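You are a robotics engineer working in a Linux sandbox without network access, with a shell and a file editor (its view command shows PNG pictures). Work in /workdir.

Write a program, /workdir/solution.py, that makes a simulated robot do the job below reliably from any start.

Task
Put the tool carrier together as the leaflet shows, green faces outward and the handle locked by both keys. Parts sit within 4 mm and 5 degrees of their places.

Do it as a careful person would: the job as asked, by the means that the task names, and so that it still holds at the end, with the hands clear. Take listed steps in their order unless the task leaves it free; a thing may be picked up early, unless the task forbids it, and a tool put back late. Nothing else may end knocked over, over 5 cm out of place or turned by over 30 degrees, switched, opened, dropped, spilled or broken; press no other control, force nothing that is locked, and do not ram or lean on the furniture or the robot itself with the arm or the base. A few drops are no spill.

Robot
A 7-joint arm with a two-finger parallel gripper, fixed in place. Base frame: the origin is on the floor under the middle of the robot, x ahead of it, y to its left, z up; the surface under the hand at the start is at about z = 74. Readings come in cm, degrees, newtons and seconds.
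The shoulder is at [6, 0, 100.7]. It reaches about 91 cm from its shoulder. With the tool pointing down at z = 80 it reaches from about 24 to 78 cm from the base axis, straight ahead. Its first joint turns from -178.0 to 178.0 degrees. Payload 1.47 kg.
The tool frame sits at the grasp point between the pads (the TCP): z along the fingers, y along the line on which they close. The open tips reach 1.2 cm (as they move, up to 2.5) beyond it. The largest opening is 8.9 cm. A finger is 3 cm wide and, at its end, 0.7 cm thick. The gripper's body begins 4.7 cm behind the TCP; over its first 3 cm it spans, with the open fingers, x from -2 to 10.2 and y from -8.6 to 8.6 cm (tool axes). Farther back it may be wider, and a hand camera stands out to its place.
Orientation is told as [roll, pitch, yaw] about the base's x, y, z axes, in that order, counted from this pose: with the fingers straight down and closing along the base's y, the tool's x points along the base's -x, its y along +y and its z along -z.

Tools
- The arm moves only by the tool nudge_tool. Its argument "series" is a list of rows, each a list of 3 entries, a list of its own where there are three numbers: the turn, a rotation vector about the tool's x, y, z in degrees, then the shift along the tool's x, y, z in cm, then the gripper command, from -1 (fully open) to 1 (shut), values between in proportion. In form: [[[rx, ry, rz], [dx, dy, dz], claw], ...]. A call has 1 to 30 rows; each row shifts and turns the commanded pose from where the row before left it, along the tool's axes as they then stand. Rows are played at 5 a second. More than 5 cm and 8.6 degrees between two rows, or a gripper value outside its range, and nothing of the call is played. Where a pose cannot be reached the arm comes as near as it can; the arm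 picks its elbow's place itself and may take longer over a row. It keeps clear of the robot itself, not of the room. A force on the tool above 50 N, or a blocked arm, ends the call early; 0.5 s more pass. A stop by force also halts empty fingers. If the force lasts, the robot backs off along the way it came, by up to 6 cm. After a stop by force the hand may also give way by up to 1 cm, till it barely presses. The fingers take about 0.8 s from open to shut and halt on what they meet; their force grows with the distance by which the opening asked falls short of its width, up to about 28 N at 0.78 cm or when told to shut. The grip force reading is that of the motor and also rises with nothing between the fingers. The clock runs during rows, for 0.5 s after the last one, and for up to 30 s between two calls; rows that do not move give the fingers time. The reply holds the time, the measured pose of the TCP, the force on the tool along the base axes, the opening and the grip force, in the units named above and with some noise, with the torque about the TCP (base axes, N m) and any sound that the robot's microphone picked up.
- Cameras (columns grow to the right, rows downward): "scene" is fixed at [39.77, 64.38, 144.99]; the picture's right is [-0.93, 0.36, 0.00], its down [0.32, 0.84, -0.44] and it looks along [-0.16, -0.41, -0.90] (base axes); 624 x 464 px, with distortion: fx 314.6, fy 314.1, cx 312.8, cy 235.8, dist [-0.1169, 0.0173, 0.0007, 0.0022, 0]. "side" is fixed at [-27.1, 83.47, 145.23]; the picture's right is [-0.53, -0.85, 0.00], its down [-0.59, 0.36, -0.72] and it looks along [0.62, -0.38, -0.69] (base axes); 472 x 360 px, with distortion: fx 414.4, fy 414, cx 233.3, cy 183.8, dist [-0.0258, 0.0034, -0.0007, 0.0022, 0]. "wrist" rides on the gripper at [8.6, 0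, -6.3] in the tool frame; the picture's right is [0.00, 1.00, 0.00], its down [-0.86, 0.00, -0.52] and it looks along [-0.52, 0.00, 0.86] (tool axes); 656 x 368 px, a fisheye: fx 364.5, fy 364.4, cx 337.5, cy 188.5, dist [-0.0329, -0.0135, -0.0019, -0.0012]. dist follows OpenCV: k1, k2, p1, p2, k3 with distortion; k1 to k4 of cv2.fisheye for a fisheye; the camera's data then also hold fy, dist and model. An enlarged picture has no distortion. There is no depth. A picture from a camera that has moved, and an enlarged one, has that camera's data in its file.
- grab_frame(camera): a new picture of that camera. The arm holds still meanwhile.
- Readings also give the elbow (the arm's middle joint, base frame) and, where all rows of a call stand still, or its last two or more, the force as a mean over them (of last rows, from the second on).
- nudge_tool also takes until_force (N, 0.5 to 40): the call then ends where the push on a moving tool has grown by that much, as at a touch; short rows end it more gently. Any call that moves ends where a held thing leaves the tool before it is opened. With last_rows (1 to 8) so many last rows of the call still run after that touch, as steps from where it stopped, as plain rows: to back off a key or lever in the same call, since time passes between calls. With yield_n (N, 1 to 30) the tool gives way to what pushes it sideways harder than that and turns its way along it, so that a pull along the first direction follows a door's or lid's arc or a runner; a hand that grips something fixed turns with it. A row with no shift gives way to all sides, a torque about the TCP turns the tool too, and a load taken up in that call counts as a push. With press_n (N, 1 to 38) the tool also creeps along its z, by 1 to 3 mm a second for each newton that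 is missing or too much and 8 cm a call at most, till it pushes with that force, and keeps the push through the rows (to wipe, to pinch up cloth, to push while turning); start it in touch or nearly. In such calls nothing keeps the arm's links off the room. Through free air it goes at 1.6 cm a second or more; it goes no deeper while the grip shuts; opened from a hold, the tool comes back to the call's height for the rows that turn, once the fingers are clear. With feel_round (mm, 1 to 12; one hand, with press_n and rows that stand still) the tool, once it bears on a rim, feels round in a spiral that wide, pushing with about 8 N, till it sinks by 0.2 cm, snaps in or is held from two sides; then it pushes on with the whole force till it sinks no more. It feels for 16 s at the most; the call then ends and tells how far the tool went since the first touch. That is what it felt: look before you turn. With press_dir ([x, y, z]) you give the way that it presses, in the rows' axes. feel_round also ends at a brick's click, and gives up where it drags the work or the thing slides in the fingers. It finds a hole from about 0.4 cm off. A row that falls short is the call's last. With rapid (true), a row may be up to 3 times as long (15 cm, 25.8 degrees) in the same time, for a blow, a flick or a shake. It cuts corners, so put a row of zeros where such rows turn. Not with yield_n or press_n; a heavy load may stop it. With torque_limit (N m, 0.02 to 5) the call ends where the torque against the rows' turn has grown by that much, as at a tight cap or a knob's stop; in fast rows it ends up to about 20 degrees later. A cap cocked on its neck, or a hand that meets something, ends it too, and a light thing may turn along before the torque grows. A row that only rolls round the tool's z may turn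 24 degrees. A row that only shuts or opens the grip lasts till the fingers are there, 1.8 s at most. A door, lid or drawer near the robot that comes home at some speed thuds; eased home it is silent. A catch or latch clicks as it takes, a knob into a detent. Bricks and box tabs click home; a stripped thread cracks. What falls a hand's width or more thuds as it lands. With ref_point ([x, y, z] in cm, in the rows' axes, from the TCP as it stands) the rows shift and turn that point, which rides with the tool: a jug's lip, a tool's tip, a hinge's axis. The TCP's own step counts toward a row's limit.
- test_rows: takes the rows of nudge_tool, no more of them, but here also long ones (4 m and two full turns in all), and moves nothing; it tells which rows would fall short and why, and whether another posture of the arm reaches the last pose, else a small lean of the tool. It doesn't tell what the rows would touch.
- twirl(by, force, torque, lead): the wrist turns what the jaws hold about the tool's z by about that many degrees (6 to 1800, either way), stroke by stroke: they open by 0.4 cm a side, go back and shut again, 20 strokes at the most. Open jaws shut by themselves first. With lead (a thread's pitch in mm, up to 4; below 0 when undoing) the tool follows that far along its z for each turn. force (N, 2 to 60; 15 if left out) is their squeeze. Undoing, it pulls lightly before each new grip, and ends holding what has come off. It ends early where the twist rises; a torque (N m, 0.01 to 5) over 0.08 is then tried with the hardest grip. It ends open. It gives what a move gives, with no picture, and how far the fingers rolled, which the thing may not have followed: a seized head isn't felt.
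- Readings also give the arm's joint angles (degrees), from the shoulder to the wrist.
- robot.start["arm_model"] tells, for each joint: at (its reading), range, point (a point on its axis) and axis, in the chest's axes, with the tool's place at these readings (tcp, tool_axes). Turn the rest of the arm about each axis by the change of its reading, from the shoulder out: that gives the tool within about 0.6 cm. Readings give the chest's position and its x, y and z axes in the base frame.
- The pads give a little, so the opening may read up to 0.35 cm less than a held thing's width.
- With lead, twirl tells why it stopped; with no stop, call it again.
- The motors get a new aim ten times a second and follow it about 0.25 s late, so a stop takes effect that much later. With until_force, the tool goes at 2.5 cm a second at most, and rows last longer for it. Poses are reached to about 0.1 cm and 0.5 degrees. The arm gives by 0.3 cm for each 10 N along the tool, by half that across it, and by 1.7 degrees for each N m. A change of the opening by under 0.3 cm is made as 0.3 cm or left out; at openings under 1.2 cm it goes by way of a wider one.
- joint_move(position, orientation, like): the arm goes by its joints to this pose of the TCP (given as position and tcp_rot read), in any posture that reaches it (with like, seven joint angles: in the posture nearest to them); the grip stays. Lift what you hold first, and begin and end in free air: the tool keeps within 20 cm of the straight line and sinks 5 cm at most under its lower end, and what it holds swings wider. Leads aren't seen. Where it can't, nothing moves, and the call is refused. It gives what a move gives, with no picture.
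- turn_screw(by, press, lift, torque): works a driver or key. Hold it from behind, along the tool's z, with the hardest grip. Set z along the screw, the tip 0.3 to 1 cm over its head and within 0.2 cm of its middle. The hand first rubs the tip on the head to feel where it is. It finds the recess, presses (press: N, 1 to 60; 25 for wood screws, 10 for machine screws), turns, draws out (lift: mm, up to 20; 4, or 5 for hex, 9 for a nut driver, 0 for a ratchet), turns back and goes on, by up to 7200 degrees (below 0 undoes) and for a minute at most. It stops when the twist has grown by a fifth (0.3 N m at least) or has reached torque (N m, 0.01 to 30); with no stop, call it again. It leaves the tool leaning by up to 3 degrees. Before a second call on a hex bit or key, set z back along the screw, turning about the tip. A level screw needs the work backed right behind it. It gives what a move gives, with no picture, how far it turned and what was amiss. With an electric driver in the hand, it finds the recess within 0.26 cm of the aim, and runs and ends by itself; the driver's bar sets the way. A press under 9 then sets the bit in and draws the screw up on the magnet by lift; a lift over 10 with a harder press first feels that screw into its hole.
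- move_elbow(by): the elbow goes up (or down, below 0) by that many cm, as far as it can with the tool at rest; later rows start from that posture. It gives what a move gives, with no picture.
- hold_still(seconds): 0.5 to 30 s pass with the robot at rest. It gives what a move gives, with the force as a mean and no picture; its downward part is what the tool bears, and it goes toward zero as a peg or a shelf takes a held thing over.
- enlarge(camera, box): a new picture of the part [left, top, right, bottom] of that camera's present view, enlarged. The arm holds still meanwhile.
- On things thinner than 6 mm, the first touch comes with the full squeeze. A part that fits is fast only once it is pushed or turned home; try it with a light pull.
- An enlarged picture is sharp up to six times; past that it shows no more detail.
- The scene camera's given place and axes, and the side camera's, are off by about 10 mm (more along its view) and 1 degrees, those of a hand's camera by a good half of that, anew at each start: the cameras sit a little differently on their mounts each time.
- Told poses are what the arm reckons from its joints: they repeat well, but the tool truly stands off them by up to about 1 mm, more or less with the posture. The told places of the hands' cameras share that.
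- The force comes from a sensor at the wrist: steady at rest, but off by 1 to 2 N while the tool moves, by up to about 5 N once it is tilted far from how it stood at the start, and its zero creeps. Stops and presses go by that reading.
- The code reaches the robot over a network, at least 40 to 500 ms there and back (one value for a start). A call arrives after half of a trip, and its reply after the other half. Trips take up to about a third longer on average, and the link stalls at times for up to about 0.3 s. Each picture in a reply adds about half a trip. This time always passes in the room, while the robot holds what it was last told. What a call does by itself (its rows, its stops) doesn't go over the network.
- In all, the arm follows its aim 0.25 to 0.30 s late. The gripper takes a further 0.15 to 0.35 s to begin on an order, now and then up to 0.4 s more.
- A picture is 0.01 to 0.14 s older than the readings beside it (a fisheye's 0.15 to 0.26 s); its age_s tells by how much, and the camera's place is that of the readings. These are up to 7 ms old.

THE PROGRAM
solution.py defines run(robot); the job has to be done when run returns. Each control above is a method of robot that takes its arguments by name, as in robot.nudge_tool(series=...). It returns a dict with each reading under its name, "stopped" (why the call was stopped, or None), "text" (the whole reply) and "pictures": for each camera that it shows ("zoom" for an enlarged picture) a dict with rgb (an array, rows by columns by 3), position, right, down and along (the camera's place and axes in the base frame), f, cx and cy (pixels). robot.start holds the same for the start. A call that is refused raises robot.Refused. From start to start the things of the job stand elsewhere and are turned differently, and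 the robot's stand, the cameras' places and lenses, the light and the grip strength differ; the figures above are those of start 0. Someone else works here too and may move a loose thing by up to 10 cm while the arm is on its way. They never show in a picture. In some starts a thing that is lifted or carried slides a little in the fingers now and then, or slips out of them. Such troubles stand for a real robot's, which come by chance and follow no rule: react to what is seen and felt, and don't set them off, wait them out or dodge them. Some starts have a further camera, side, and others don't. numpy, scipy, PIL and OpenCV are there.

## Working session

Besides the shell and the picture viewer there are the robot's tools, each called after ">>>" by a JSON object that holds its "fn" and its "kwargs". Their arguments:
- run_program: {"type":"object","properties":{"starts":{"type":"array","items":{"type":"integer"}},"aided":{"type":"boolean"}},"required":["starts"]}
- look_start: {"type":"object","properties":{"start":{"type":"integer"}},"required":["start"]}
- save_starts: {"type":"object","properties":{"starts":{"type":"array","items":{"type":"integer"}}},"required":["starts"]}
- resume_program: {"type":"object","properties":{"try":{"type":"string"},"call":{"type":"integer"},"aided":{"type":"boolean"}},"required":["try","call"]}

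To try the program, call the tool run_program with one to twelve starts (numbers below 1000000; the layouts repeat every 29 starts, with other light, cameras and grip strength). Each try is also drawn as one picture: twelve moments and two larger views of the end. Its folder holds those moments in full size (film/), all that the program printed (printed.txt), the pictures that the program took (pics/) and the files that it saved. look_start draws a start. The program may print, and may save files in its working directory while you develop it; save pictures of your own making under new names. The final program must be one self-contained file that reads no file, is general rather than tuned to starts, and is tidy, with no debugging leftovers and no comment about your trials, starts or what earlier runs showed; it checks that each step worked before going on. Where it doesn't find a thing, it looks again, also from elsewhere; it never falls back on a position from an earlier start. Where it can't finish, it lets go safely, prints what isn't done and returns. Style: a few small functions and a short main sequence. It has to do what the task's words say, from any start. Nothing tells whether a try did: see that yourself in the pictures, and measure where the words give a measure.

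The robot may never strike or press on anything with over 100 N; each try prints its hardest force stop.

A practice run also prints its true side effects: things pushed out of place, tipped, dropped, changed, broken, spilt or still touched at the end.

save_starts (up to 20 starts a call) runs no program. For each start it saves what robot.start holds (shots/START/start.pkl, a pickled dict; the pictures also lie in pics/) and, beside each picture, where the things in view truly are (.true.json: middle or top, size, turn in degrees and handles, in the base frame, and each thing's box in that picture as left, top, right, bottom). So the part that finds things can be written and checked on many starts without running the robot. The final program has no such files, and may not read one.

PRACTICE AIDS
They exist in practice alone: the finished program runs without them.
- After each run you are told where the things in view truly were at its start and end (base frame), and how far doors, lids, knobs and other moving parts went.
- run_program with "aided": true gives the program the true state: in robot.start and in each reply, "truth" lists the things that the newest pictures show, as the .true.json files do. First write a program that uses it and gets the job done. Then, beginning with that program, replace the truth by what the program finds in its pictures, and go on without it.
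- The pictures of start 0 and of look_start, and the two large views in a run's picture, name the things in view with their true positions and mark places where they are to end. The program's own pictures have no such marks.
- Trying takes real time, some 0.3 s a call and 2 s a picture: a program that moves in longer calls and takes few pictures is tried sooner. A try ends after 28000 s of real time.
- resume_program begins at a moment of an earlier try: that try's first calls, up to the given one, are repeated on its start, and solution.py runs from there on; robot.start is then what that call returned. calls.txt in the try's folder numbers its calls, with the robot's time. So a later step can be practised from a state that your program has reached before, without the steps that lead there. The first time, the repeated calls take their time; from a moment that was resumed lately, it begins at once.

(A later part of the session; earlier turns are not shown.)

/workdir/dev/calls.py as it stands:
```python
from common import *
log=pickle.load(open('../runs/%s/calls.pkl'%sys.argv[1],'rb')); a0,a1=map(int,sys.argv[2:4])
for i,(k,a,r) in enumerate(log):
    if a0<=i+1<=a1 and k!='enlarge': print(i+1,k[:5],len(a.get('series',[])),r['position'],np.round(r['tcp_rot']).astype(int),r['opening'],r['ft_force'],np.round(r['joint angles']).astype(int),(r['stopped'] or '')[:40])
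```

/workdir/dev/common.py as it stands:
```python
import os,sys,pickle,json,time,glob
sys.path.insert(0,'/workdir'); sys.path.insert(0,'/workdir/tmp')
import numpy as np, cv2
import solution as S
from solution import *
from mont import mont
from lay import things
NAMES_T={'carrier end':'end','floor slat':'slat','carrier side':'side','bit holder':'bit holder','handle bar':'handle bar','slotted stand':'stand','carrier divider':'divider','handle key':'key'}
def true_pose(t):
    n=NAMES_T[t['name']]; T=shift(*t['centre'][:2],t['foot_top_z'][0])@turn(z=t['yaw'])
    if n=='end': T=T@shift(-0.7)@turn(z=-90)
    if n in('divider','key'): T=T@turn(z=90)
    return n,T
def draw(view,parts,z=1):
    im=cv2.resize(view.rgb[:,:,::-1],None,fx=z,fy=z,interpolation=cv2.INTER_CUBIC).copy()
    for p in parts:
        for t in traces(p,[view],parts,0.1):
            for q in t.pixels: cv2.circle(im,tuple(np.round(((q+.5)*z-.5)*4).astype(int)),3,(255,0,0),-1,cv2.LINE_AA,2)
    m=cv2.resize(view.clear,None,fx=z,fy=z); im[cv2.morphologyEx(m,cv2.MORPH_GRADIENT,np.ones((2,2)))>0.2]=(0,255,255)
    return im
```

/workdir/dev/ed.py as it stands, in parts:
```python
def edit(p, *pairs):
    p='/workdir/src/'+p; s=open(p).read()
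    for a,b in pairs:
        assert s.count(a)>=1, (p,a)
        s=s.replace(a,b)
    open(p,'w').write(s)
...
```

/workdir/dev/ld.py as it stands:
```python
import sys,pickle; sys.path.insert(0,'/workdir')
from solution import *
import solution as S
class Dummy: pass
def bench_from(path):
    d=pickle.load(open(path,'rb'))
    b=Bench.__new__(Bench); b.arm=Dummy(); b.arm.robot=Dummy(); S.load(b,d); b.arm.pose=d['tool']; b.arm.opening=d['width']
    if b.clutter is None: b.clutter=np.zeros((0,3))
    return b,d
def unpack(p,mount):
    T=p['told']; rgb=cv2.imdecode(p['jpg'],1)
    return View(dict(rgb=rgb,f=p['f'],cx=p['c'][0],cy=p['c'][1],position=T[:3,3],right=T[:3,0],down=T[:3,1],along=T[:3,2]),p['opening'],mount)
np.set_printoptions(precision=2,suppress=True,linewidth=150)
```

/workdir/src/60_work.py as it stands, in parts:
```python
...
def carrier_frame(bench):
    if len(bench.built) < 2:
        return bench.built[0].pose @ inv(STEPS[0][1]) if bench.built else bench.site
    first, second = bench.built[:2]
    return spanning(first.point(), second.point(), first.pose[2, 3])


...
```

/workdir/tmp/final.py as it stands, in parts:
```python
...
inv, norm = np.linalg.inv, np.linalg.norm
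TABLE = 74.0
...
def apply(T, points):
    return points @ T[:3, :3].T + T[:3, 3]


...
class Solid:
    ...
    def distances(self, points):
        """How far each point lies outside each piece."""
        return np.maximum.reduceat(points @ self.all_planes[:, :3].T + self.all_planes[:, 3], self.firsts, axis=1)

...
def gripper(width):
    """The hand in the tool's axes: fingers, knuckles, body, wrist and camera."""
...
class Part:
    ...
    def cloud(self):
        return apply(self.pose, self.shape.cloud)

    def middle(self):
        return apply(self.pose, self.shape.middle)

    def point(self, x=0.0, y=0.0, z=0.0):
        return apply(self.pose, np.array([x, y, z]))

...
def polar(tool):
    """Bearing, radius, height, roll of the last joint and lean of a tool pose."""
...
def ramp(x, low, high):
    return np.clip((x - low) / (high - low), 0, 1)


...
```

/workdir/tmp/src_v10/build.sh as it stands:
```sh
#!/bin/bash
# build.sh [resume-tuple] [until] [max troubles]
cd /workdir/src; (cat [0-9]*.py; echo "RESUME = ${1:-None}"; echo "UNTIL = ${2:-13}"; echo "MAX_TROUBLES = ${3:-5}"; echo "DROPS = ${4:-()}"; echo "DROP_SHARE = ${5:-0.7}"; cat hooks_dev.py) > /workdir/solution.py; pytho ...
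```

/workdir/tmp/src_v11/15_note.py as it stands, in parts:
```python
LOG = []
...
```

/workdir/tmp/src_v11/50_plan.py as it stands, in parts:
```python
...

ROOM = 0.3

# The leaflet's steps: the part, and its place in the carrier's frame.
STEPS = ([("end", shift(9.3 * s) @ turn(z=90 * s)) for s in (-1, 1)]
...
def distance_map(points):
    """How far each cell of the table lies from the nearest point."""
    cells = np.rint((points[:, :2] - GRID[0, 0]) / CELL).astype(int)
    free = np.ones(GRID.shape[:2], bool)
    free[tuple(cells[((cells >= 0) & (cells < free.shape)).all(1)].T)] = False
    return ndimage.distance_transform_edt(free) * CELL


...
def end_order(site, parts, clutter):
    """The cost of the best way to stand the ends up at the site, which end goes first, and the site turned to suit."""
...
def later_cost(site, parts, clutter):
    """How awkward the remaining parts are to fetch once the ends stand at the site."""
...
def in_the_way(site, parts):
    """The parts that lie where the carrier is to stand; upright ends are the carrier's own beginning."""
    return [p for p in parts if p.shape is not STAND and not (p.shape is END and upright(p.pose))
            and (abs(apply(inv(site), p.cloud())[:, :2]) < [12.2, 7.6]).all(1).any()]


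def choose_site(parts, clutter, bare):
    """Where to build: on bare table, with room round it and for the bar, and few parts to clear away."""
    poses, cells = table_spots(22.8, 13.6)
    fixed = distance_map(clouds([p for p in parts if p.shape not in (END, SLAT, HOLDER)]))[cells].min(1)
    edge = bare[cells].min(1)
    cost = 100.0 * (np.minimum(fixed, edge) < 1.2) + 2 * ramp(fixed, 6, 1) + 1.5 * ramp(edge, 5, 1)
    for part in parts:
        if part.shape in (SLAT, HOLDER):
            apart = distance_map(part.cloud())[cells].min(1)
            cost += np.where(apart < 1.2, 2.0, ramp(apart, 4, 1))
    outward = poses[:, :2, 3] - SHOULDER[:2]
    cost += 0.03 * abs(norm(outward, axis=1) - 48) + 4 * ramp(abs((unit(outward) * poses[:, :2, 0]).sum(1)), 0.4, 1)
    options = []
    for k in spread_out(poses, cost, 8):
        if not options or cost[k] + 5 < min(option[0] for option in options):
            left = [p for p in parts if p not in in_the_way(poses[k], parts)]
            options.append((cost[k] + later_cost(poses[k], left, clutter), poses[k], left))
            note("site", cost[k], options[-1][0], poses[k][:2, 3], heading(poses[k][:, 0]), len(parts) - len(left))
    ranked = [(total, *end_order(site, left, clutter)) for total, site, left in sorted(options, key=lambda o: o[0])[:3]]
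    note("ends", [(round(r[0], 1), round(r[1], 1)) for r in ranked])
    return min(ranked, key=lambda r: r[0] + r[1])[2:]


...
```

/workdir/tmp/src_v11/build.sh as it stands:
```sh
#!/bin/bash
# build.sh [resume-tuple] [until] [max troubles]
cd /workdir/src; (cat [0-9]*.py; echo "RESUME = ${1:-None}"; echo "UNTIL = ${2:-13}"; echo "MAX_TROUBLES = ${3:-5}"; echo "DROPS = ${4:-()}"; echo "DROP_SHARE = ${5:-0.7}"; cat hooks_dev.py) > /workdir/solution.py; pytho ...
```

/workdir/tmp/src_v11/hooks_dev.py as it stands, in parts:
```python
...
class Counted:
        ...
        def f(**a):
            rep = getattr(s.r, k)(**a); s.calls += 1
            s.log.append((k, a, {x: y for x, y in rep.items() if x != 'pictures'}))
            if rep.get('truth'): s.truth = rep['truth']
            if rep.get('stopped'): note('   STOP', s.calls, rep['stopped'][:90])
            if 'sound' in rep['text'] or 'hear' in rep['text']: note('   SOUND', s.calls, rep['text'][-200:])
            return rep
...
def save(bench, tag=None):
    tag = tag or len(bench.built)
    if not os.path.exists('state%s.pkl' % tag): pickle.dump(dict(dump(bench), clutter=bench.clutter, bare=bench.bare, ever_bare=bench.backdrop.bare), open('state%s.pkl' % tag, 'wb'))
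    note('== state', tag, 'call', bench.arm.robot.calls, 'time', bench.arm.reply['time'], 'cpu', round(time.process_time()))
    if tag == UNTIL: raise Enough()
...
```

>>> {"fn": "run_program", "kwargs": {"starts": [68,69,70,71,72]}}

```text
start 68: the program ran to its end; ended at 1085 s after 470 calls; force stops 0; side effects: none; picture: runs/060_start68/film.png
truly, at the start (base frame, cm): carrier end middle [55.3, 20.0, 81.5], turned -84.0 degrees; carrier end middle [55.5, -21.9, 81.5], turned -164.0 degrees; floor slat middle [56.5, 3.5, 74.7], turned 18.0 degrees; floor slat middle [42.2, -17.0, 74.7], turned -22.0 degrees; floor slat middle [38.6, -31.5, 74.7], turned 172.0 degrees; carrier side middle [48.8, 28.5, 77.2], turned -7.0 degrees; carrier divider middle [33.4, 9.0, 76.4], turned 24.0 degrees; handle key middle [36.9, 0.9, 77.3], turned 24.0 degrees; carrier side middle [46.7, 33.5, 77.2], turned -180.0 degrees; carrier divider middle [37.8, 10.9, 76.4], turned 24.0 degrees; handle key middle [41.3, 2.9, 77.3], turned 24.0 degrees; bit holder middle [59.2, -5.5, 74.8], turned -27.0 degrees; handle bar middle [59.9, 39.6, 75.1], turned 12.0 degrees; slotted stand middle [36.6, 7.7, 74.9], turned -66.0 degrees; walnut rail middle [41.7, -39.5, 74.9], turned -1.0 degrees; soccer ball middle [73.1, -34.1, 84.2], turned -84.0 degrees
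truly, at the end (base frame, cm): carrier end middle [54.7, -8.0, 81.5], turned -100.0 degrees; carrier end middle [51.8, -25.0, 81.5], turned 80.0 degrees; floor slat middle [56.2, -16.9, 75.9], turned -99.0 degrees; floor slat middle [53.2, -16.4, 75.9], turned -99.0 degrees; floor slat middle [50.3, -15.9, 75.9], turned 81.0 degrees; carrier side middle [48.1, -15.6, 77.2], turned -99.0 degrees; carrier divider middle [52.7, -19.8, 78.5], turned 80.0 degrees; handle key middle [55.0, -6.1, 87.5], turned -99.0 degrees; carrier side middle [58.4, -17.3, 77.2], turned 81.0 degrees; carrier divider middle [53.8, -13.1, 78.5], turned 80.0 degrees; handle key middle [51.6, -26.8, 87.5], turned 80.0 degrees; bit holder middle [53.3, -16.5, 80.0], turned -100.0 degrees; handle bar middle [53.3, -16.5, 86.8], turned -99.0 degrees; soccer ball middle [73.1, -34.1, 84.2], turned -84.0 degrees; walnut rail middle [41.7, -39.5, 74.9], turned -1.0 degrees; slotted stand middle [36.6, 7.7, 74.9], turned -66.0 degrees
truly, parts that move: third grey pliers jaw turns from 0 (shut) to 28 (open) degrees: 13.1 at the start, 13.1 to 13.1 on the way, 13.1 at the end
The tool carrier is together and its handle is locked.

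start 69: the program ran to its end; ended at 1377 s after 542 calls; force stops 0; side effects: none; picture: runs/060_start69/film.png
truly, at the start (base frame, cm): carrier end middle [31.9, 58.0, 81.5], turned -42.0 degrees; carrier end middle [57.8, 36.0, 81.5], turned -139.0 degrees; floor slat middle [36.2, 44.1, 74.7], turned 126.0 degrees; floor slat middle [47.3, 27.0, 74.7], turned 64.0 degrees; floor slat middle [56.7, 49.0, 74.7], turned -60.0 degrees; carrier side middle [18.1, 60.1, 77.2], turned 52.0 degrees; carrier divider middle [18.7, 42.0, 76.4], turned 56.0 degrees; handle key middle [25.9, 37.0, 77.3], turned 56.0 degrees; carrier side middle [19.9, 72.5, 77.2], turned -133.0 degrees; carrier divider middle [21.4, 45.9, 76.4], turned 56.0 degrees; handle key middle [28.6, 40.9, 77.3], turned 56.0 degrees; bit holder middle [41.5, 53.0, 74.8], turned 142.0 degrees; handle bar middle [4.5, 68.7, 75.1], turned 43.0 degrees; slotted stand middle [22.0, 42.6, 74.9], turned -34.0 degrees
truly, at the end (base frame, cm): carrier end middle [54.7, 12.5, 81.5], turned 137.0 degrees; carrier end middle [42.2, 24.2, 81.5], turned -43.0 degrees; floor slat middle [48.5, 18.5, 75.9], turned 137.0 degrees; floor slat middle [50.6, 20.7, 75.9], turned 137.0 degrees; floor slat middle [46.5, 16.3, 75.9], turned 137.0 degrees; carrier side middle [52.0, 22.2, 77.2], turned 137.0 degrees; carrier divider middle [51.0, 16.1, 78.5], turned -43.0 degrees; handle key middle [56.1, 11.2, 87.5], turned 137.0 degrees; carrier side middle [44.9, 14.6, 77.2], turned -43.0 degrees; carrier divider middle [46.0, 20.7, 78.5], turned 137.0 degrees; handle key middle [40.8, 25.5, 87.5], turned -43.0 degrees; bit holder middle [48.5, 18.4, 80.0], turned 138.0 degrees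; handle bar middle [48.5, 18.4, 86.8], turned -43.0 degrees; walnut rail middle [61.1, 12.0, 74.9], turned 44.0 degrees; walnut rail middle [66.6, 6.5, 74.9], turned 46.0 degrees; walnut rail middle [72.3, 0.8, 74.9], turned 45.0 degrees
Step 2: the end slipped out of the fingers.
The tool carrier is together and its handle is locked.

start 70: the program ran to its end; ended at 1010 s after 432 calls; force stops 0; side effects: none; picture: runs/060_start70/film.png
truly, at the start (base frame, cm): carrier end middle [32.0, 56.3, 81.5], turned -41.0 degrees; carrier end middle [63.8, 29.9, 81.5], turned -132.0 degrees; floor slat middle [47.0, 23.3, 74.7], turned -139.0 degrees; floor slat middle [40.1, 48.9, 74.7], turned 5.0 degrees; floor slat middle [54.4, 17.6, 74.7], turned 41.0 degrees; carrier side middle [23.9, 63.1, 77.2], turned 46.0 degrees; carrier divider middle [27.5, 37.7, 76.4], turned 49.0 degrees; handle key middle [34.1, 31.9, 77.3], turned 49.0 degrees; carrier side middle [17.7, 65.5, 77.2], turned -129.0 degrees; carrier divider middle [30.7, 41.3, 76.4], turned 49.0 degrees; handle key middle [37.3, 35.5, 77.3], turned 49.0 degrees; bit holder middle [56.0, 10.6, 74.8], turned -146.0 degrees; handle bar middle [14.4, 70.5, 75.1], turned 48.0 degrees; slotted stand middle [30.9, 37.9, 74.9], turned -41.0 degrees
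truly, at the end (base frame, cm): carrier end middle [50.1, 44.9, 81.5], turned 133.0 degrees; carrier end middle [38.4, 57.6, 81.5], turned -47.0 degrees; floor slat middle [44.3, 51.3, 75.9], turned -47.0 degrees; floor slat middle [42.1, 49.2, 75.9], turned 133.0 degrees; floor slat middle [46.5, 53.3, 75.9], turned -47.0 degrees; carrier side middle [48.1, 54.8, 77.2], turned 133.0 degrees; carrier divider middle [42.0, 53.7, 78.5], turned 133.0 degrees; handle key middle [51.4, 43.6, 87.5], turned -47.0 degrees; carrier side middle [40.4, 47.7, 77.2], turned -47.0 degrees; carrier divider middle [46.6, 48.8, 78.5], turned 133.0 degrees; handle key middle [37.2, 58.9, 87.5], turned -47.0 degrees; bit holder middle [44.3, 51.2, 80.0], turned -47.0 degrees; handle bar middle [44.3, 51.2, 86.8], turned 133.0 degrees; slotted stand middle [30.9, 38.0, 74.9], turned -42.0 degrees; carrier leaflet middle [58.9, 70.7, 87.3], turned -47.0 degrees; soccer ball middle [77.8, 34.2, 84.2], turned -53.0 degrees
truly, parts that move: third grey pliers jaw turns from 0 (shut) to 28 (open) degrees: 13.1 at the start, 13.1 to 13.1 on the way, 13.1 at the end
The tool carrier is together and its handle is locked.

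start 71: the program ran to its end; ended at 1343 s after 520 calls; force stops 0; side effects: none; picture: runs/060_start71/film.png
truly, at the start (base frame, cm): carrier end middle [54.0, 18.9, 81.5], turned -101.0 degrees; carrier end middle [58.7, -17.8, 81.5], turned -165.0 degrees; floor slat middle [39.9, -7.1, 74.7], turned -6.0 degrees; floor slat middle [41.6, -19.7, 74.7], turned -128.0 degrees; floor slat middle [58.0, 5.9, 74.7], turned 51.0 degrees; carrier side middle [48.5, 24.8, 77.2], turned 1.0 degrees; carrier divider middle [37.2, 16.0, 76.4], turned 2.0 degrees; handle key middle [37.6, 7.3, 77.3], turned 2.0 degrees; carrier side middle [54.8, 35.1, 77.2], turned -166.0 degrees; carrier divider middle [42.0, 16.3, 76.4], turned 2.0 degrees; handle key middle [42.4, 7.5, 77.3], turned 2.0 degrees; bit holder middle [35.3, 0.8, 74.8], turned 178.0 degrees; handle bar middle [50.3, 46.8, 75.1], turned 1.0 degrees; slotted stand middle [39.7, 13.7, 74.9], turned -88.0 degrees
truly, at the end (base frame, cm): carrier end middle [58.7, -11.1, 81.5], turned -111.0 degrees; carrier end middle [52.4, -27.1, 81.5], turned 69.0 degrees; floor slat middle [52.8, -18.1, 75.9], turned -111.0 degrees; floor slat middle [58.4, -20.3, 75.9], turned -111.0 degrees; floor slat middle [55.6, -19.2, 75.9], turned 69.0 degrees; carrier side middle [50.7, -17.3, 77.2], turned -111.0 degrees; carrier divider middle [56.8, -16.0, 78.5], turned 69.0 degrees; handle key middle [51.8, -28.9, 87.5], turned -111.0 degrees; carrier side middle [60.5, -21.0, 77.2], turned 69.0 degrees; carrier divider middle [54.4, -22.3, 78.5], turned 69.0 degrees; handle key middle [59.3, -9.4, 87.5], turned -111.0 degrees; bit holder middle [55.6, -19.1, 80.0], turned 68.0 degrees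; handle bar middle [55.5, -19.2, 86.8], turned 69.0 degrees; soccer ball middle [74.6, -28.1, 84.2], turned -84.0 degrees; walnut rail middle [41.7, -34.5, 74.9], turned -1.0 degrees; walnut rail middle [57.7, -42.5, 74.9], turned -89.0 degrees
truly, parts that move: third grey pliers jaw turns from 0 (shut) to 28 (open) degrees: 13.1 at the start, 13.1 to 13.1 on the way, 13.1 at the end
Step 6: stopped in row 5: the force on the tool changed by as much as was asked; the commanded pose now lies on the row's line, as far along as the tool got.
Step 11: the handle bar is not where it was.
The tool carrier is together and its handle is locked.

start 72: the program ran to its end; ended at 1376 s after 621 calls; force stops 0; side effects: none; picture: runs/060_start72/film.png
truly, at the start (base frame, cm): carrier end middle [38.7, 56.7, 81.5], turned -65.0 degrees; carrier end middle [65.0, 24.8, 81.5], turned -132.0 degrees; floor slat middle [57.2, 9.8, 74.7], turned 70.0 degrees; floor slat middle [56.3, 37.2, 74.7], turned 42.0 degrees; floor slat middle [49.5, 18.6, 74.7], turned 65.0 degrees; carrier side middle [25.2, 57.8, 77.2], turned 53.0 degrees; carrier divider middle [33.5, 30.3, 76.4], turned 74.0 degrees; handle key middle [42.0, 27.9, 77.3], turned 74.0 degrees; carrier side middle [21.9, 63.2, 77.2], turned -126.0 degrees; carrier divider middle [34.8, 34.9, 76.4], turned 74.0 degrees; handle key middle [43.3, 32.6, 77.3], turned 74.0 degrees; bit holder middle [49.4, 53.3, 74.8], turned 21.0 degrees; handle bar middle [16.9, 66.1, 75.1], turned 43.0 degrees; slotted stand middle [36.5, 32.0, 74.9], turned -16.0 degrees
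truly, at the end (base frame, cm): carrier end middle [32.7, 49.6, 81.5], turned -16.0 degrees; carrier end middle [49.2, 44.8, 81.5], turned 164.0 degrees; floor slat middle [41.8, 50.2, 75.9], turned -16.0 degrees; floor slat middle [40.1, 44.5, 75.9], turned -16.0 degrees; floor slat middle [40.9, 47.3, 75.9], turned -16.0 degrees; carrier side middle [39.5, 42.2, 77.2], turned -16.0 degrees; carrier divider middle [37.7, 48.2, 78.5], turned 164.0 degrees; handle key middle [51.0, 44.3, 87.5], turned 164.0 degrees; carrier side middle [42.4, 52.2, 77.2], turned 164.0 degrees; carrier divider middle [44.2, 46.3, 78.5], turned 164.0 degrees; handle key middle [30.9, 50.2, 87.5], turned -16.0 degrees; bit holder middle [41.0, 47.3, 80.0], turned 164.0 degrees; handle bar middle [41.0, 47.2, 86.8], turned -16.0 degrees; slotted stand middle [36.5, 32.0, 74.9], turned -15.0 degrees; carrier leaflet middle [65.4, 63.7, 87.3], turned -46.0 degrees
truly, parts that move: third grey pliers jaw turns from 0 (shut) to 28 (open) degrees: 13.1 at the start, 13.1 to 13.1 on the way, 13.1 at the end
Step 4: the slat did not go in.
Step 5: the slat slipped out of the fingers.
Step 5: the slat is not where it was.
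The tool carrier is together and its handle is locked.
```

```bash
cd /workdir; ls runs/060_start71 | grep -v snap | head -40; grep -n -B32 -A8 "TROUBLE 5" runs/060_start71/log.txt | cut -c1-200
```

```text
calls.pkl
calls.txt
close2.pkl
close3.pkl
film
film.png
log.txt
pics
printed.txt
solution.py
state0.pkl
state1.pkl
state10.pkl
state11.pkl
state12.pkl
state2.pkl
state3.pkl
state4.pkl
state5.pkl
state6.pkl
state7.pkl
state8.pkl
state9.pkl
stateT1.pkl
stateT2.pkl
tour1.pkl
tour2.pkl
tour3.pkl
truth1.pkl
truth2.pkl
truth3.pkl
144-   go [ 0.05 -0.04  0.03  0.11  0.04  0.05] [0.1 0.3 0.3] 
145-   go [-0.01  0.04 -0.02  0.1  -0.   -0.  ] [0.  0.  0.8] 
146-   go [-0.03  0.02 -0.03 -0.    0.   -0.  ] [0.2 0.  0.6] 
147-   elbow [-27.2, 11.2, 6.0, 96.2, -7.4, 64.6, 37.6] [ 58.07 -22.95 102.35]
148-   refit end 4 8 4 8 [ 0. -0. -0. -0.  0.  0.] 
149-   also end 0.76 moved [-0.04  0.03  0.01 -0.07 -0.    0.29] off [-0.   -0.13  0.    0.07 -0.    0.58]
150-   also end 0.83 moved [-0.05 -0.06  0.01  0.01  0.   -0.36] off [ 0.   -0.13  0.04  0.15 -0.    0.08]
151-   also slat 0.76 moved [ 0.07 -0.04  0.01 -0.    0.   -0.46] off [ 0.21  0.06 -0.    0.    0.01  0.11]
152-   also slat 0.78 moved [ 0.05 -0.09  0.01 -0.    0.    0.08] off [ 0.18 -0.15 -0.    0.    0.    0.37]
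153-  inspect slat 0.78 moved [-0.07 -0.01  0.01 -0.    0.   -0.14] off [-0.13 -0.01 -0.   -0.    0.    0.13] #23
154-   refit slat 19.01 25.00 18.00 22.00 [ 0.06 -0.2   0.89  0.   -0.21 -0.07] 
155-== state 5 call 151 time 371.20 cpu 21
156-true_end [-0.19 -0.25  0.01  0.23 -0.   -0.5 ]
157-   go [ 0.04 -0.01  0.02 -0.15 -0.1   0.06] [-0.5 -0.3  0.3] 
158-   go [-0.    0.03  0.01 -0.15 -0.1   0.06] [-0.3 -0.1  0.4] 
159-   go [ 0.02  0.03 -0.01 -0.15  0.    0.06] [-0.3 -0.1  0.4] 
160-  grip 1.40 1.40 [-0.3 -0.2  0.5]
161-   go [-0.03  0.02  0.05 -0.37 -0.1   0.06] [-0.1 -0.3  0.3] 
162-   go [ 0.02  0.07 -0.08 -0.07 -0.    0.16] [-0.9 -0.9  1.8] 
163-   go [ 0.    0.03 -0.07  0.   -0.   -0.  ] [-0.3 -0.5  0. ] 
164-   go [-0.02 -0.01  0.05  0.   -0.    0.1 ] [-0.3 -0.2  0.4] 
165-   refit end 4 8 4 8 [-0. -0. -0.  0.  0. -0.] 
166-   also end 0.73 moved [-0.01  0.    0.01 -0.01 -0.   -0.09] off [-0.    0.    0.    0.06 -0.01 -0.  ]
167-   also end 0.81 moved [-0.02 -0.    0.01  0.09  0.   -0.08] off [0.   0.   0.02 0.01 0.   0.01]
168-   also slat 0.73 moved [ 0.05 -0.03  0.01 -0.   -0.   -0.04] off [0.04 0.04 0.   0.   0.   0.16]
169-   also slat 0.75 moved [ 0.11 -0.07  0.01 -0.   -0.   -0.13] off [ 0.11 -0.22 -0.   -0.    0.    0.33]
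170-  inspect slat 0.75 moved [ 0.05 -0.04  0.01 -0.   -0.    0.  ] off [ 0.04 -0.04 -0.   -0.01  0.    0.23] #24
171-true_end [ 0.    0.    0.01  0.07 -0.    0.01]
172-push_slat 4.76
173-   go [ 0.01 -0.02 -0.02  0.1  -0.   -0.03] [-0.3 -0.2  0.4] 
174-   STOP 168 stopped in row 5: the force on the tool changed by as much as was asked; the commanded pos
175-   go [-0.04 -0.11 -6.64  0.4  -0.   -0.13] [-0.5 -0.4  0.5] stopped in row 5: the force on the tool changed by as much a
176:TROUBLE 5 stopped in row 5: the force on the tool changed by as much as was asked; the com
177-== state T1 call 168 time 414.70 cpu 22
178-   go [-0.02  0.02 -0.03  0.   -0.   -0.  ] [-0.3 -0.3  0.5] 
179-   go [ 0.05  0.12 -0.07  0.1  -0.    0.  ] [-0.7 -0.5  0.4] 
180-   go [-0.02 -0.    0.09 -0.1   0.    0.  ] [-0.8 -0.3  0.4] 
181-   elbow [92.5, 11.1, -10.7, 91.8, 3.6, 46.6, -2.3] [ 13.92  64.5  111.21]
182-   elbow [4.2, 11.2, 20.9, 92.4, -6.1, 46.1, 3.5] [ 65.72  25.37 111.17]
183-   elbow [41.1, -2.9, 19.0, 95.0, -13.1, 87.0, 87.9] [ 33.71  37.49 112.79]
184-tour 2 call 209
```

```bash
cd /workdir; grep -n -B34 -A3 "TROUBLE 3" runs/060_start72/log.txt | cut -c1-200; grep -h -B42 -A2 "TROUBLE 2 the slat did not" runs/058_start63/log.txt | tail -28 | cut -c1-200
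```

```text
112-   go [ 0.07  0.01 -0.09 -0.   -0.1   0.01] [0.5 0.4 0.7] stopped in row 17: the force on the tool changed by as much 
113-  lower [-0.08  0.01  0.07  0.   -0.1  -0.01] [0.5 0.4 0.7]
114-   go [ 0.01 -0.08  0.01 -0.    0.   -0.  ] [0.3 0.3 0.4] 
115-   go [-0.01 -0.05 -0.02  0.02  0.    0.1 ] [0.6 0.5 0.5] 
116-   elbow [31.0, 3.4, 16.4, 115.0, 25.5, 42.9, -57.6] [ 40.7   44.75 100.36]
117-   refit end 4 8 4 8 [-0.  0. -0.  0.  0. -0.] 
118-   also end 0.84 moved [-0.12 -0.05  0.02 -0.    0.   -0.05] off [ 0.   -0.17  0.    0.1   0.01 -0.04]
119-   also end 0.87 moved [ 0.09  0.06  0.01 -0.05 -0.    0.01] off [-0.   -0.17  0.02 -0.12 -0.01  0.07]
120-  inspect slat 0.80 moved [ 0.13 -0.12  0.01 -0.   -0.   -0.05] off [-0.07  0.01 -0.    0.    0.    0.03] #16
121-   refit slat 34.61 39.40 23.00 27.00 [-0.06  0.04  0.39  0.    1.13 -0.11] 
122-== state 3 call 127 time 280.00 cpu 24
123-pick slat 0.65 [4.18 0.   3.49] [-0. -0.  1.] 5.00 0 [  14.38   54.43   77.51 -124.9     9.02   -6.29]
124-   go [-0.05 -0.07 -0.01  0.1   0.2  -0.02] [0.5 0.3 0.3] 
125-  sight slat [ 0.01  0.16 -0.01 -0.    0.    0.1 ]
126-  there slat 0.85 #17
127-   go [-0.07 -0.03 -0.04  0.11  0.2   0.08] [0.7 0.1 0.3] 
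128-  there slat 0.85 #18
129-   go [-0.07  0.03  0.02  0.11  0.2   0.08] [0.4 0.3 0.4] 
130-  grip 2.99 3.00 [0.6 0.3 0.3]
131-   go [ 0.03 -0.06 -0.03  0.   -0.1   0.  ] [ 0.6  0.6 -0.4] 
132-   refit end 4 8 4 8 [-0.02 -0.02 -0.    0.   -0.   -0.18] 
133-  measure 0.40 [0.   0.01 0.   0.   0.03 0.04] carrier [ 0.01 -0.16  0.    0.   -0.    0.01] #19
134-   go [ 0.04  0.04  0.11  0.16 -0.17 -0.19] [0.7 0.2 0.1] 
135-   STOP 141 stopped in row 8: the force on the tool changed by as much as was asked; the commanded pos
136-   go [-1.83 -0.01 -9.58 -0.04 -0.37 -0.19] [ 0.7  0.1 -0.2] stopped in row 8: the force on the tool changed by as much a
137-  lower [ 0.02 -0.03  9.73  0.   -0.37  0.2 ] [ 0.7  0.1 -0.2]
138-   go [-0.07  0.   -0.15 -0.1  -0.1  -0.  ] [ 0.3  0.2 -0.1] 
139-   refit end 35.72 208.80 202.90 232.00 [-0.11  0.39  0.    0.   -0.   -1.11] TAKEN
140-  measure 0.31 [ 0.    0.   -0.    0.   -0.01  0.03] carrier [-0.05  0.25  0.    0.   -0.   -1.13] #20
141-   go [-0.03  0.04  0.03  0.14 -0.11 -0.3 ] [0.5 0.2 0. ] 
142-   STOP 146 stopped in row 7: the force on the tool changed by as much as was asked; the commanded pos
143-   go [-1.87  0.07 -9.7   0.14 -0.01 -0.3 ] [0.5 0.3 0.2] stopped in row 7: the force on the tool changed by as much a
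144-  lower [ 0.02  0.04  9.88 -0.2  -0.01  0.27] [0.5 0.3 0.2]
145-   go [ 0.1   0.03 -0.1  -0.02 -0.1  -0.1 ] [ 0.6  0.3 -0.2] 
146:TROUBLE 3 the slat did not go in
147-== state T1 call 147 time 328.80 cpu 25
148-   go [ 0.06  0.04  0.01  0.01 -0.   -0.49] [ 0.6  0.3 -0.3] 
149-parking slat 0.20
== state 2 call 126 time 291.90 cpu 30
true_end [-0.   -0.03 -0.01  0.03  0.   -0.03]
pick slat 0.12 [4.18 0.   3.04] [-0.  0.  1.] 5.00 0 [  58.16   59.89   77.05 -114.77    9.99   -4.61]
   go [-0.09 -0.   -0.05 -0.14 -0.1   0.28] [ 0.  -0.3  0.2] 
  sight slat [ 0.15 -0.17  0.    0.    0.   -1.72]
  there slat 0.85 #11
   go [ 0.01 -0.02 -0.07  0.19 -0.   -0.03] [-0.2 -0.1  0.3] 
  there slat 0.86 #12
   go [ 0.01 -0.01  0.01  0.19 -0.   -0.03] [ 0.  -0.2  0.3] 
  grip 2.99 3.00 [0.  0.  0.3]
   go [ 0.06  0.    0.06  0.   -0.1   0.  ] [ 0.1 -0.2 -0.2] 
   refit end 4 8 4 8 [ 0.   -0.01 -0.   -0.   -0.   -0.05] 
  measure 0.25 [-0.    0.   -0.    0.   -0.02  0.02] carrier [-0.05 -0.01  0.01  0.    0.    0.1 ] #13
   go [-0.07 -0.01 -0.02 -0.1   0.08  0.02] [ 0.  -0.2 -0.4] 
   STOP 139 stopped in row 6: the force on the tool changed by as much as was asked; the commanded pos
   go [ -2.09  -0.03 -10.28  -0.1   -0.02   0.02] [-0.1 -0.2  0.5] stopped in row 6: the force on the tool changed by as much a
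  lower [ 0.09 -0.02 10.49  0.1  -0.02 -0.  ] [-0.1 -0.2  0.5]
   go [ 0.02 -0.01 -0.03  0.   -0.    0.  ] [-0.1 -0.1 -0.5] 
   refit end 4 8 4 8 [ 0.   -0.03 -0.    0.   -0.   -0.17] 
  measure 0.25 [-0.   -0.   -0.01  0.   -0.03  0.03] carrier [ 0.02 -0.01  0.    0.    0.   -0.  ] #14
   go [-0.04 -0.   -0.02 -0.1   0.07  0.02] [ 0.   0.  -0.4] 
   STOP 144 stopped in row 6: the force on the tool changed by as much as was asked; the commanded pos
   go [ -2.05  -0.01 -10.21  -0.08   0.07   0.12] [ 0.   0.  -0.2] stopped in row 6: the force on the tool changed by as much a
  lower [ 0.06  0.   10.41  0.1   0.07 -0.1 ] [ 0.   0.  -0.2]
   go [ 0.12  0.03 -0.1  -0.02 -0.1  -0.1 ] [ 0.   0.  -0.4] 
TROUBLE 2 the slat did not go in
== state T2 call 145 time 337.60 cpu 31
   go [-0.08 -0.08 -0.02  0.   -0.    0.  ] [ 0.1 -0.1 -0.4] 
```

```bash
cd /workdir/dev; python3 calls.py 060_start71 165 170 2>&1 | cut -c1-420; cat > t_ps.py <<'E'
from ld import *
b,d=bench_from('../runs/060_start71/stateT1.pkl')
T=b.arm.pose; g=gripper(0)
print(T, polar(T), inv(carrier_frame(b))@T)
for p in b.parts:
    D=g.distances(apply(inv(T),p.cloud())); print(p.name, p.middle(), D.min(), D.min(0).argmin())
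D=g.distances(apply(inv(T),b.clutter)); print('clutter',D.min())
E
python3 t_ps.py
```

```text
166 nudge 26 [62.3, -19.62, 96.93] [ 0  0 70] 0.0 [-0.4, -0.2, 0.1] [-17  25  -2  84   1  71  90] 
167 nudge 4 [62.32, -19.7, 86.62] [ 0  0 69] 0.0 [-0.3, -0.2, 0.4] [-17  30  -3  93   2  57  90] 
168 nudge 18 [62.42, -19.69, 85.24] [ 0  0 69] 0.0 [-0.5, -0.4, 0.5] [-17  31  -3  94   2  54  90] stopped in row 5: the force on the tool 
169 nudge 11 [62.41, -19.67, 89.77] [ 0  0 69] 0.0 [-0.3, -0.3, 0.5] [-16  28  -4  91   2  61  90] 
170 nudge 7 [62.28, -19.67, 110.07] [ 0  0 69] 0.0 [-0.7, -0.5, 0.4] [-16  28  -5  58   2  94  90] 
[[ -0.35  -0.94   0.01  62.42]
 [ -0.94   0.35  -0.   -19.69]
 [  0.    -0.01  -1.    85.24]
 [  0.     0.     0.     1.  ]] [-19.24  59.76  85.24 -91.36  -0.01  -0.4 ] [[-1.   -0.    0.    2.04]
 [-0.    1.   -0.01 -6.71]
 [ 0.   -0.01 -1.   11.2 ]
 [ 0.    0.    0.    1.  ]]
side [54.8  35.14 77.25] 34.53937086226921 11
side [48.46 24.81 77.24] 29.621578371515675 10
end [ 52.37 -27.27  81.54] 3.0735792450613886 11
end [ 58.46 -11.18  81.56] 4.153200383630776 8
stand [39.69 13.78 74.97] 21.101630613987133 3
divider [37.19 16.05 76.43] 28.655866437216964 3
divider [41.98 16.28 76.43] 24.242611977994684 3
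key [37.58  7.26 77.32] 26.731640018963425 3
key [42.38  7.53 77.32] 22.348734960343464 3
slat [ 58.47 -20.26  75.94] 6.1021937662569705 0
slat [ 55.4  -19.16  75.94] 6.091410982197555 0
slat [ 52.67 -18.14  75.94] 6.929058158466748 1
handle bar [50.29 46.8  75.14] 42.78548090441001 11
bit holder [35.23  0.87 74.81] 22.38522046968589 3
clutter 5.330668338390055
```

```bash
cd /workdir/dev; cat > t_ball.py <<'E'
from ld import *
import sys
from PIL import Image, ImageDraw
b,d=bench_from('../runs/060_start71/state5.pkl')
c=np.array([74.6,-28.1,84.2]); cl=b.clutter; near=cl[norm(cl[:,:2]-c[:2],axis=1)<20]
r=norm(near-c,axis=1); on=near[abs(r-10.2)<0.7]
print(len(near),len(on)); print((on-c)[:60])
im=Image.new('RGB',(800,800),'white'); D=ImageDraw.Draw(im); f=lambda p:(400-(p[1]-c[1])*15,300-(p[0]-c[0])*15)
x,y=f(c); D.ellipse([x-153,y-153,x+153,y+153],outline='black')
for p in near:
    x,y=f(p); k=int(np.clip((p[2]-74)/21*255,0,255)); D.ellipse([x-2,y-2,x+2,y+2],fill=(k,0,255-k))
for q in b.built:
    for p in q.cloud()[::3]:
        x,y=f(p); D.point([x,y],fill='green')
im.save('../tmp/m.png')
E
python3 t_ball.py | head -70
```

```text
401 29
[[-1.78  2.82  9.69]
 [-2.02  5.37  8.66]
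 [ 0.22  0.82  9.69]
 [-0.02  3.37 -9.34]
 [ 0.22  4.82 -8.31]
 [ 0.22  4.82  9.69]
 [-0.02  7.37 -7.34]
 [-0.02  7.37  6.66]
 [ 1.88 -2.78  9.27]
 [ 1.88  1.22  9.27]
 [ 2.22  2.82  9.69]
 [ 1.98  5.37  8.66]
 [ 2.45  6.78 -7.62]
 [ 2.45  6.78  6.38]
 [ 3.88 -0.78 -8.73]
 [ 3.88 -0.78  9.27]
 [ 4.04  2.26 -8.7 ]
 [ 4.04  2.26  9.3 ]
 [ 4.45  4.78 -7.62]
 [ 4.45  4.78  8.38]
 [ 6.57  2.72 -7.98]
 [ 6.57  2.72  8.02]
 [ 0.22  2.82  9.69]
 [-0.02  5.37  8.66]
 [ 2.04  2.26  9.3 ]
 [ 2.45  4.78  8.38]
 [ 2.76  5.54  7.91]
 [ 3.29  2.83  8.72]
 [ 4.57  2.72  8.02]]
```

View /workdir/tmp/m.png

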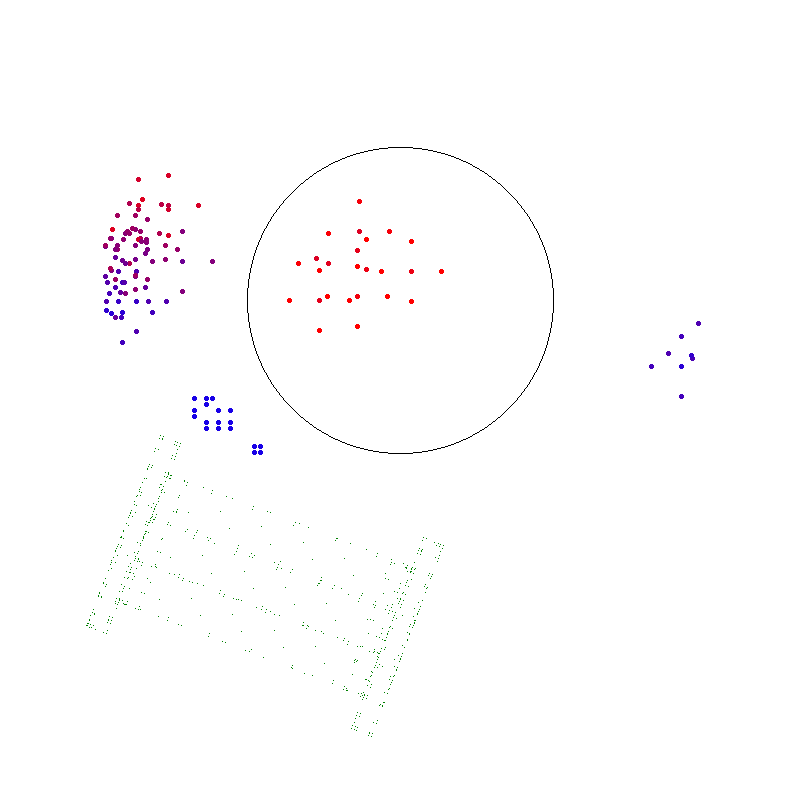

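View /workdir/runs/060_start71/film.png

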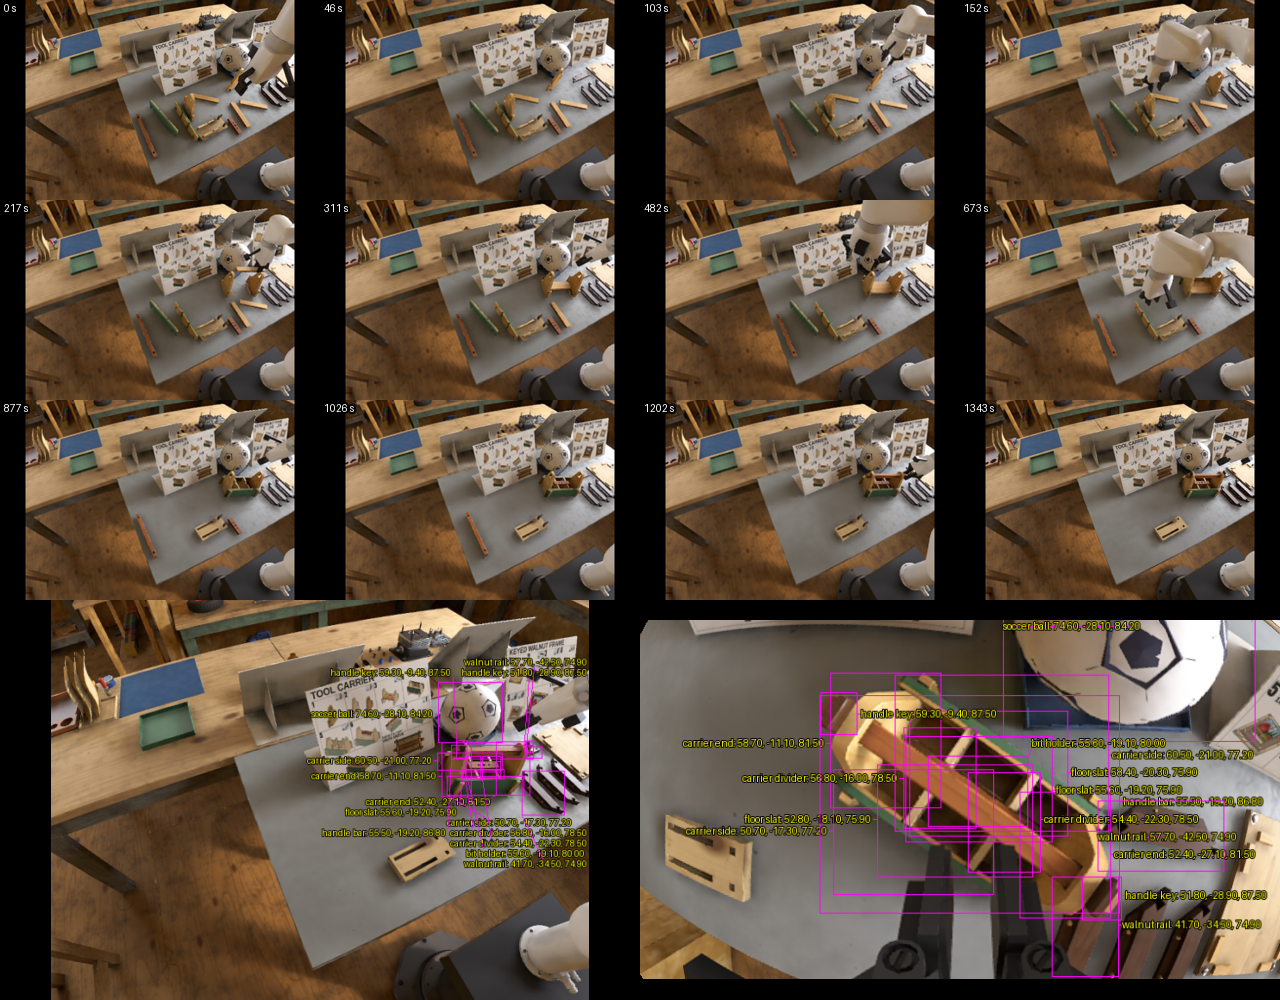

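```bash
cd /workdir/dev; python3 - <<'E'
from ed import *
edit('../src/50_plan.py',('''    cost = 100.0 * (np.minimum(fixed, edge) < 1.2) + 2 * ramp(fixed, 6, 1) + 1.5 * ramp(edge, 5, 1)
''','''    tall = distance_map(clutter[clutter[:, 2] > TABLE + 12])[cells].min(1)
    cost = 100.0 * (np.minimum(fixed, edge) < 1.2) + 2 * ramp(fixed, 6, 1) + 1.5 * ramp(edge, 5, 1) + TALLW * ramp(tall, 17, 9)
'''),('ROOM = 0.3\n','ROOM = 0.3\nTALLW = 1\n'))
E
cd ..; bash src/build.sh None 13 9; cd dev; cat > t_site2.py <<'E'
from ld import *
import glob
from multiprocessing import Pool
rect=np.array(list(product(np.linspace(-11.4,11.4,9),np.linspace(-6.8,6.8,6),[0])))
def one(f):
    b,d=bench_from(f); out=f.split('/')[2]
    hi=b.clutter[b.clutter[:,2]>86]
    for w in (0,1.0,2.0):
        S.TALLW=w; S.LOG.clear()
        first,site=choose_site(b.parts,b.clutter,b.bare)
        left=[p for p in b.parts if p not in in_the_way(site,b.parts)]
        out+=' | %s d %4.1f clr %d later %.1f ends %.1f'%(site[:2,3].round(),cKDTree(hi[:,:2]).query(apply(site,rect)[:,:2])[0].min(),len(b.parts)-len(left),later_cost(site,left,b.clutter),end_order(site,left,b.clutter)[0])
    return out
fs=sorted(glob.glob('../runs/05[4-8]_*/state0.pkl')+glob.glob('../runs/060_*/state0.pkl'))
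with Pool(2) as P:
    for o in P.imap(one,fs): print(o,flush=True)
E
OMP_NUM_THREADS=1 OPENBLAS_NUM_THREADS=1 timeout 560 python3 t_site2.py
```

```text
054_start39 | [ 47. -20.] d 17.8 clr 2 later 5.6 ends 0.0 | [ 47. -20.] d 17.8 clr 2 later 5.6 ends 0.0 | [ 47. -20.] d 17.8 clr 2 later 5.6 ends 0.0
054_start40 | [48. 25.] d 28.0 clr 1 later 5.2 ends 0.0 | [48. 25.] d 28.0 clr 1 later 5.2 ends 0.0 | [48. 25.] d 28.0 clr 1 later 5.2 ends 0.0
054_start41 | [46. 48.] d 13.7 clr 1 later 5.4 ends 0.2 | [44. 47.] d 15.3 clr 1 later 5.4 ends 0.2 | [44. 47.] d 15.3 clr 1 later 5.4 ends 0.2
054_start42 | [ 56. -18.] d 10.2 clr 0 later 6.2 ends 0.0 | [ 49. -16.] d 16.9 clr 2 later 5.2 ends 0.0 | [ 49. -16.] d 16.9 clr 2 later 5.2 ends 0.0
054_start43 | [38. 44.] d 17.8 clr 0 later 6.7 ends 0.0 | [38. 44.] d 17.8 clr 0 later 6.7 ends 0.0 | [38. 44.] d 17.8 clr 0 later 6.7 ends 0.0
055_start43 | [38. 44.] d 17.9 clr 0 later 6.7 ends 0.0 | [38. 44.] d 17.9 clr 0 later 6.7 ends 0.0 | [38. 44.] d 17.9 clr 0 later 6.7 ends 0.0
055_start44 | [60. 21.] d 14.5 clr 3 later 4.8 ends 0.1 | [57. 20.] d 16.9 clr 3 later 4.8 ends 0.1 | [57. 20.] d 16.9 clr 3 later 4.8 ends 0.1
055_start45 | [60. 33.] d  5.3 clr 1 later 5.2 ends 0.1 | [39. 54.] d 15.2 clr 1 later 5.3 ends 0.1 | [39. 54.] d 15.2 clr 1 later 5.3 ends 0.1
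055_start46 | [49. 47.] d  inf clr 1 later 6.7 ends 0.0 | [49. 47.] d  inf clr 1 later 6.7 ends 0.0 | [49. 47.] d  inf clr 1 later 6.7 ends 0.0
055_start48 | [53. 12.] d 18.0 clr 2 later 4.6 ends 0.6 | [53. 12.] d 18.0 clr 2 later 4.6 ends 0.6 | [53. 12.] d 18.0 clr 2 later 4.6 ends 0.6
056_start49 | [62. 27.] d 24.6 clr 2 later 5.1 ends 0.1 | [62. 27.] d 24.6 clr 2 later 5.1 ends 0.1 | [62. 27.] d 24.6 clr 2 later 5.1 ends 0.1
056_start51 | [52. 15.] d 11.1 clr 1 later 6.1 ends 0.0 | [51. 18.] d 12.6 clr 1 later 6.1 ends 0.0 | [49. 18.] d 14.2 clr 1 later 6.1 ends 0.0
056_start53 | [33. 49.] d 16.4 clr 1 later 6.0 ends 0.0 | [33. 49.] d 16.4 clr 1 later 6.0 ends 0.0 | [33. 49.] d 16.4 clr 1 later 6.0 ends 0.0
056_start55 | [40. 45.] d 13.9 clr 1 later 6.1 ends 0.0 | [38. 49.] d 16.3 clr 1 later 6.0 ends 0.0 | [38. 49.] d 16.3 clr 1 later 6.0 ends 0.0
056_start56 | [38. 48.] d 15.0 clr 1 later 5.5 ends 0.0 | [38. 48.] d 15.0 clr 1 later 5.5 ends 0.0 | [38. 48.] d 15.0 clr 1 later 5.5 ends 0.0
057_start58 | [61. 29.] d  inf clr 0 later 6.8 ends 0.0 | [61. 29.] d  inf clr 0 later 6.8 ends 0.0 | [61. 29.] d  inf clr 0 later 6.8 ends 0.0
057_start59 | [ 49. -18.] d 18.9 clr 2 later 5.3 ends 0.0 | [ 49. -18.] d 18.9 clr 2 later 5.3 ends 0.0 | [ 49. -18.] d 18.9 clr 2 later 5.3 ends 0.0
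057_start60 | [ 53. -18.] d 14.8 clr 1 later 5.0 ends 0.0 | [ 53. -18.] d 14.8 clr 1 later 5.0 ends 0.0 | [ 53. -18.] d 14.8 clr 1 later 5.0 ends 0.0
057_start61 | [ 60. -30.] d  5.2 clr 0 later 5.3 ends 0.0 | [ 60. -30.] d  5.2 clr 0 later 5.3 ends 0.0 | [ 60. -30.] d  5.2 clr 0 later 5.3 ends 0.0
057_start62 | [ 55. -16.] d 10.8 clr 1 later 4.9 ends 0.0 | [ 55. -16.] d 10.8 clr 1 later 4.9 ends 0.0 | [ 55. -16.] d 10.8 clr 1 later 4.9 ends 0.0
058_start63 | [61. 28.] d 12.5 clr 1 later 5.1 ends 0.0 | [61. 28.] d 12.5 clr 1 later 5.1 ends 0.0 | [60. 25.] d 17.6 clr 0 later 5.3 ends 0.0
058_start64 | [57.  7.] d 13.0 clr 1 later 5.4 ends 0.0 | [ 56. -14.] d 13.7 clr 1 later 5.4 ends 0.0 | [ 54. -14.] d 16.0 clr 1 later 5.8 ends 0.0
058_start65 | [43. 27.] d 18.6 clr 2 later 5.1 ends 0.0 | [43. 27.] d 18.6 clr 2 later 5.1 ends 0.0 | [43. 27.] d 18.6 clr 2 later 5.1 ends 0.0
058_start66 | [46. 19.] d  inf clr 2 later 5.0 ends 0.0 | [46. 19.] d  inf clr 2 later 5.0 ends 0.0 | [46. 19.] d  inf clr 2 later 5.0 ends 0.0
058_start67 | [61. 32.] d  9.2 clr 0 later 6.2 ends 0.0 | [61. 32.] d  9.2 clr 0 later 6.2 ends 0.0 | [51. 22.] d 20.7 clr 2 later 5.6 ends 0.0
060_start68 | [ 53. -17.] d 16.0 clr 2 later 6.1 ends 0.0 | [ 48. -21.] d 21.5 clr 2 later 6.0 ends 0.0 | [ 48. -21.] d 21.5 clr 2 later 6.0 ends 0.0
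060_start69 | [47. 20.] d 21.6 clr 1 later 4.9 ends 0.0 | [47. 20.] d 21.6 clr 1 later 4.9 ends 0.0 | [47. 20.] d 21.6 clr 1 later 4.9 ends 0.0
060_start70 | [44. 51.] d 12.1 clr 1 later 5.6 ends 0.7 | [43. 49.] d 13.6 clr 1 later 5.4 ends 0.7 | [45. 48.] d 13.4 clr 1 later 5.4 ends 0.7
060_start71 | [ 55. -19.] d 10.1 clr 0 later 6.0 ends 0.0 | [ 55. -19.] d 10.1 clr 0 later 6.0 ends 0.0 | [ 44. -15.] d 19.1 clr 2 later 4.8 ends 0.0
060_start72 | [41. 48.] d 11.5 clr 1 later 6.2 ends 0.0 | [38. 44.] d 16.0 clr 0 later 6.6 ends 0.0 | [38. 44.] d 16.0 clr 0 later 6.6 ends 0.0
```

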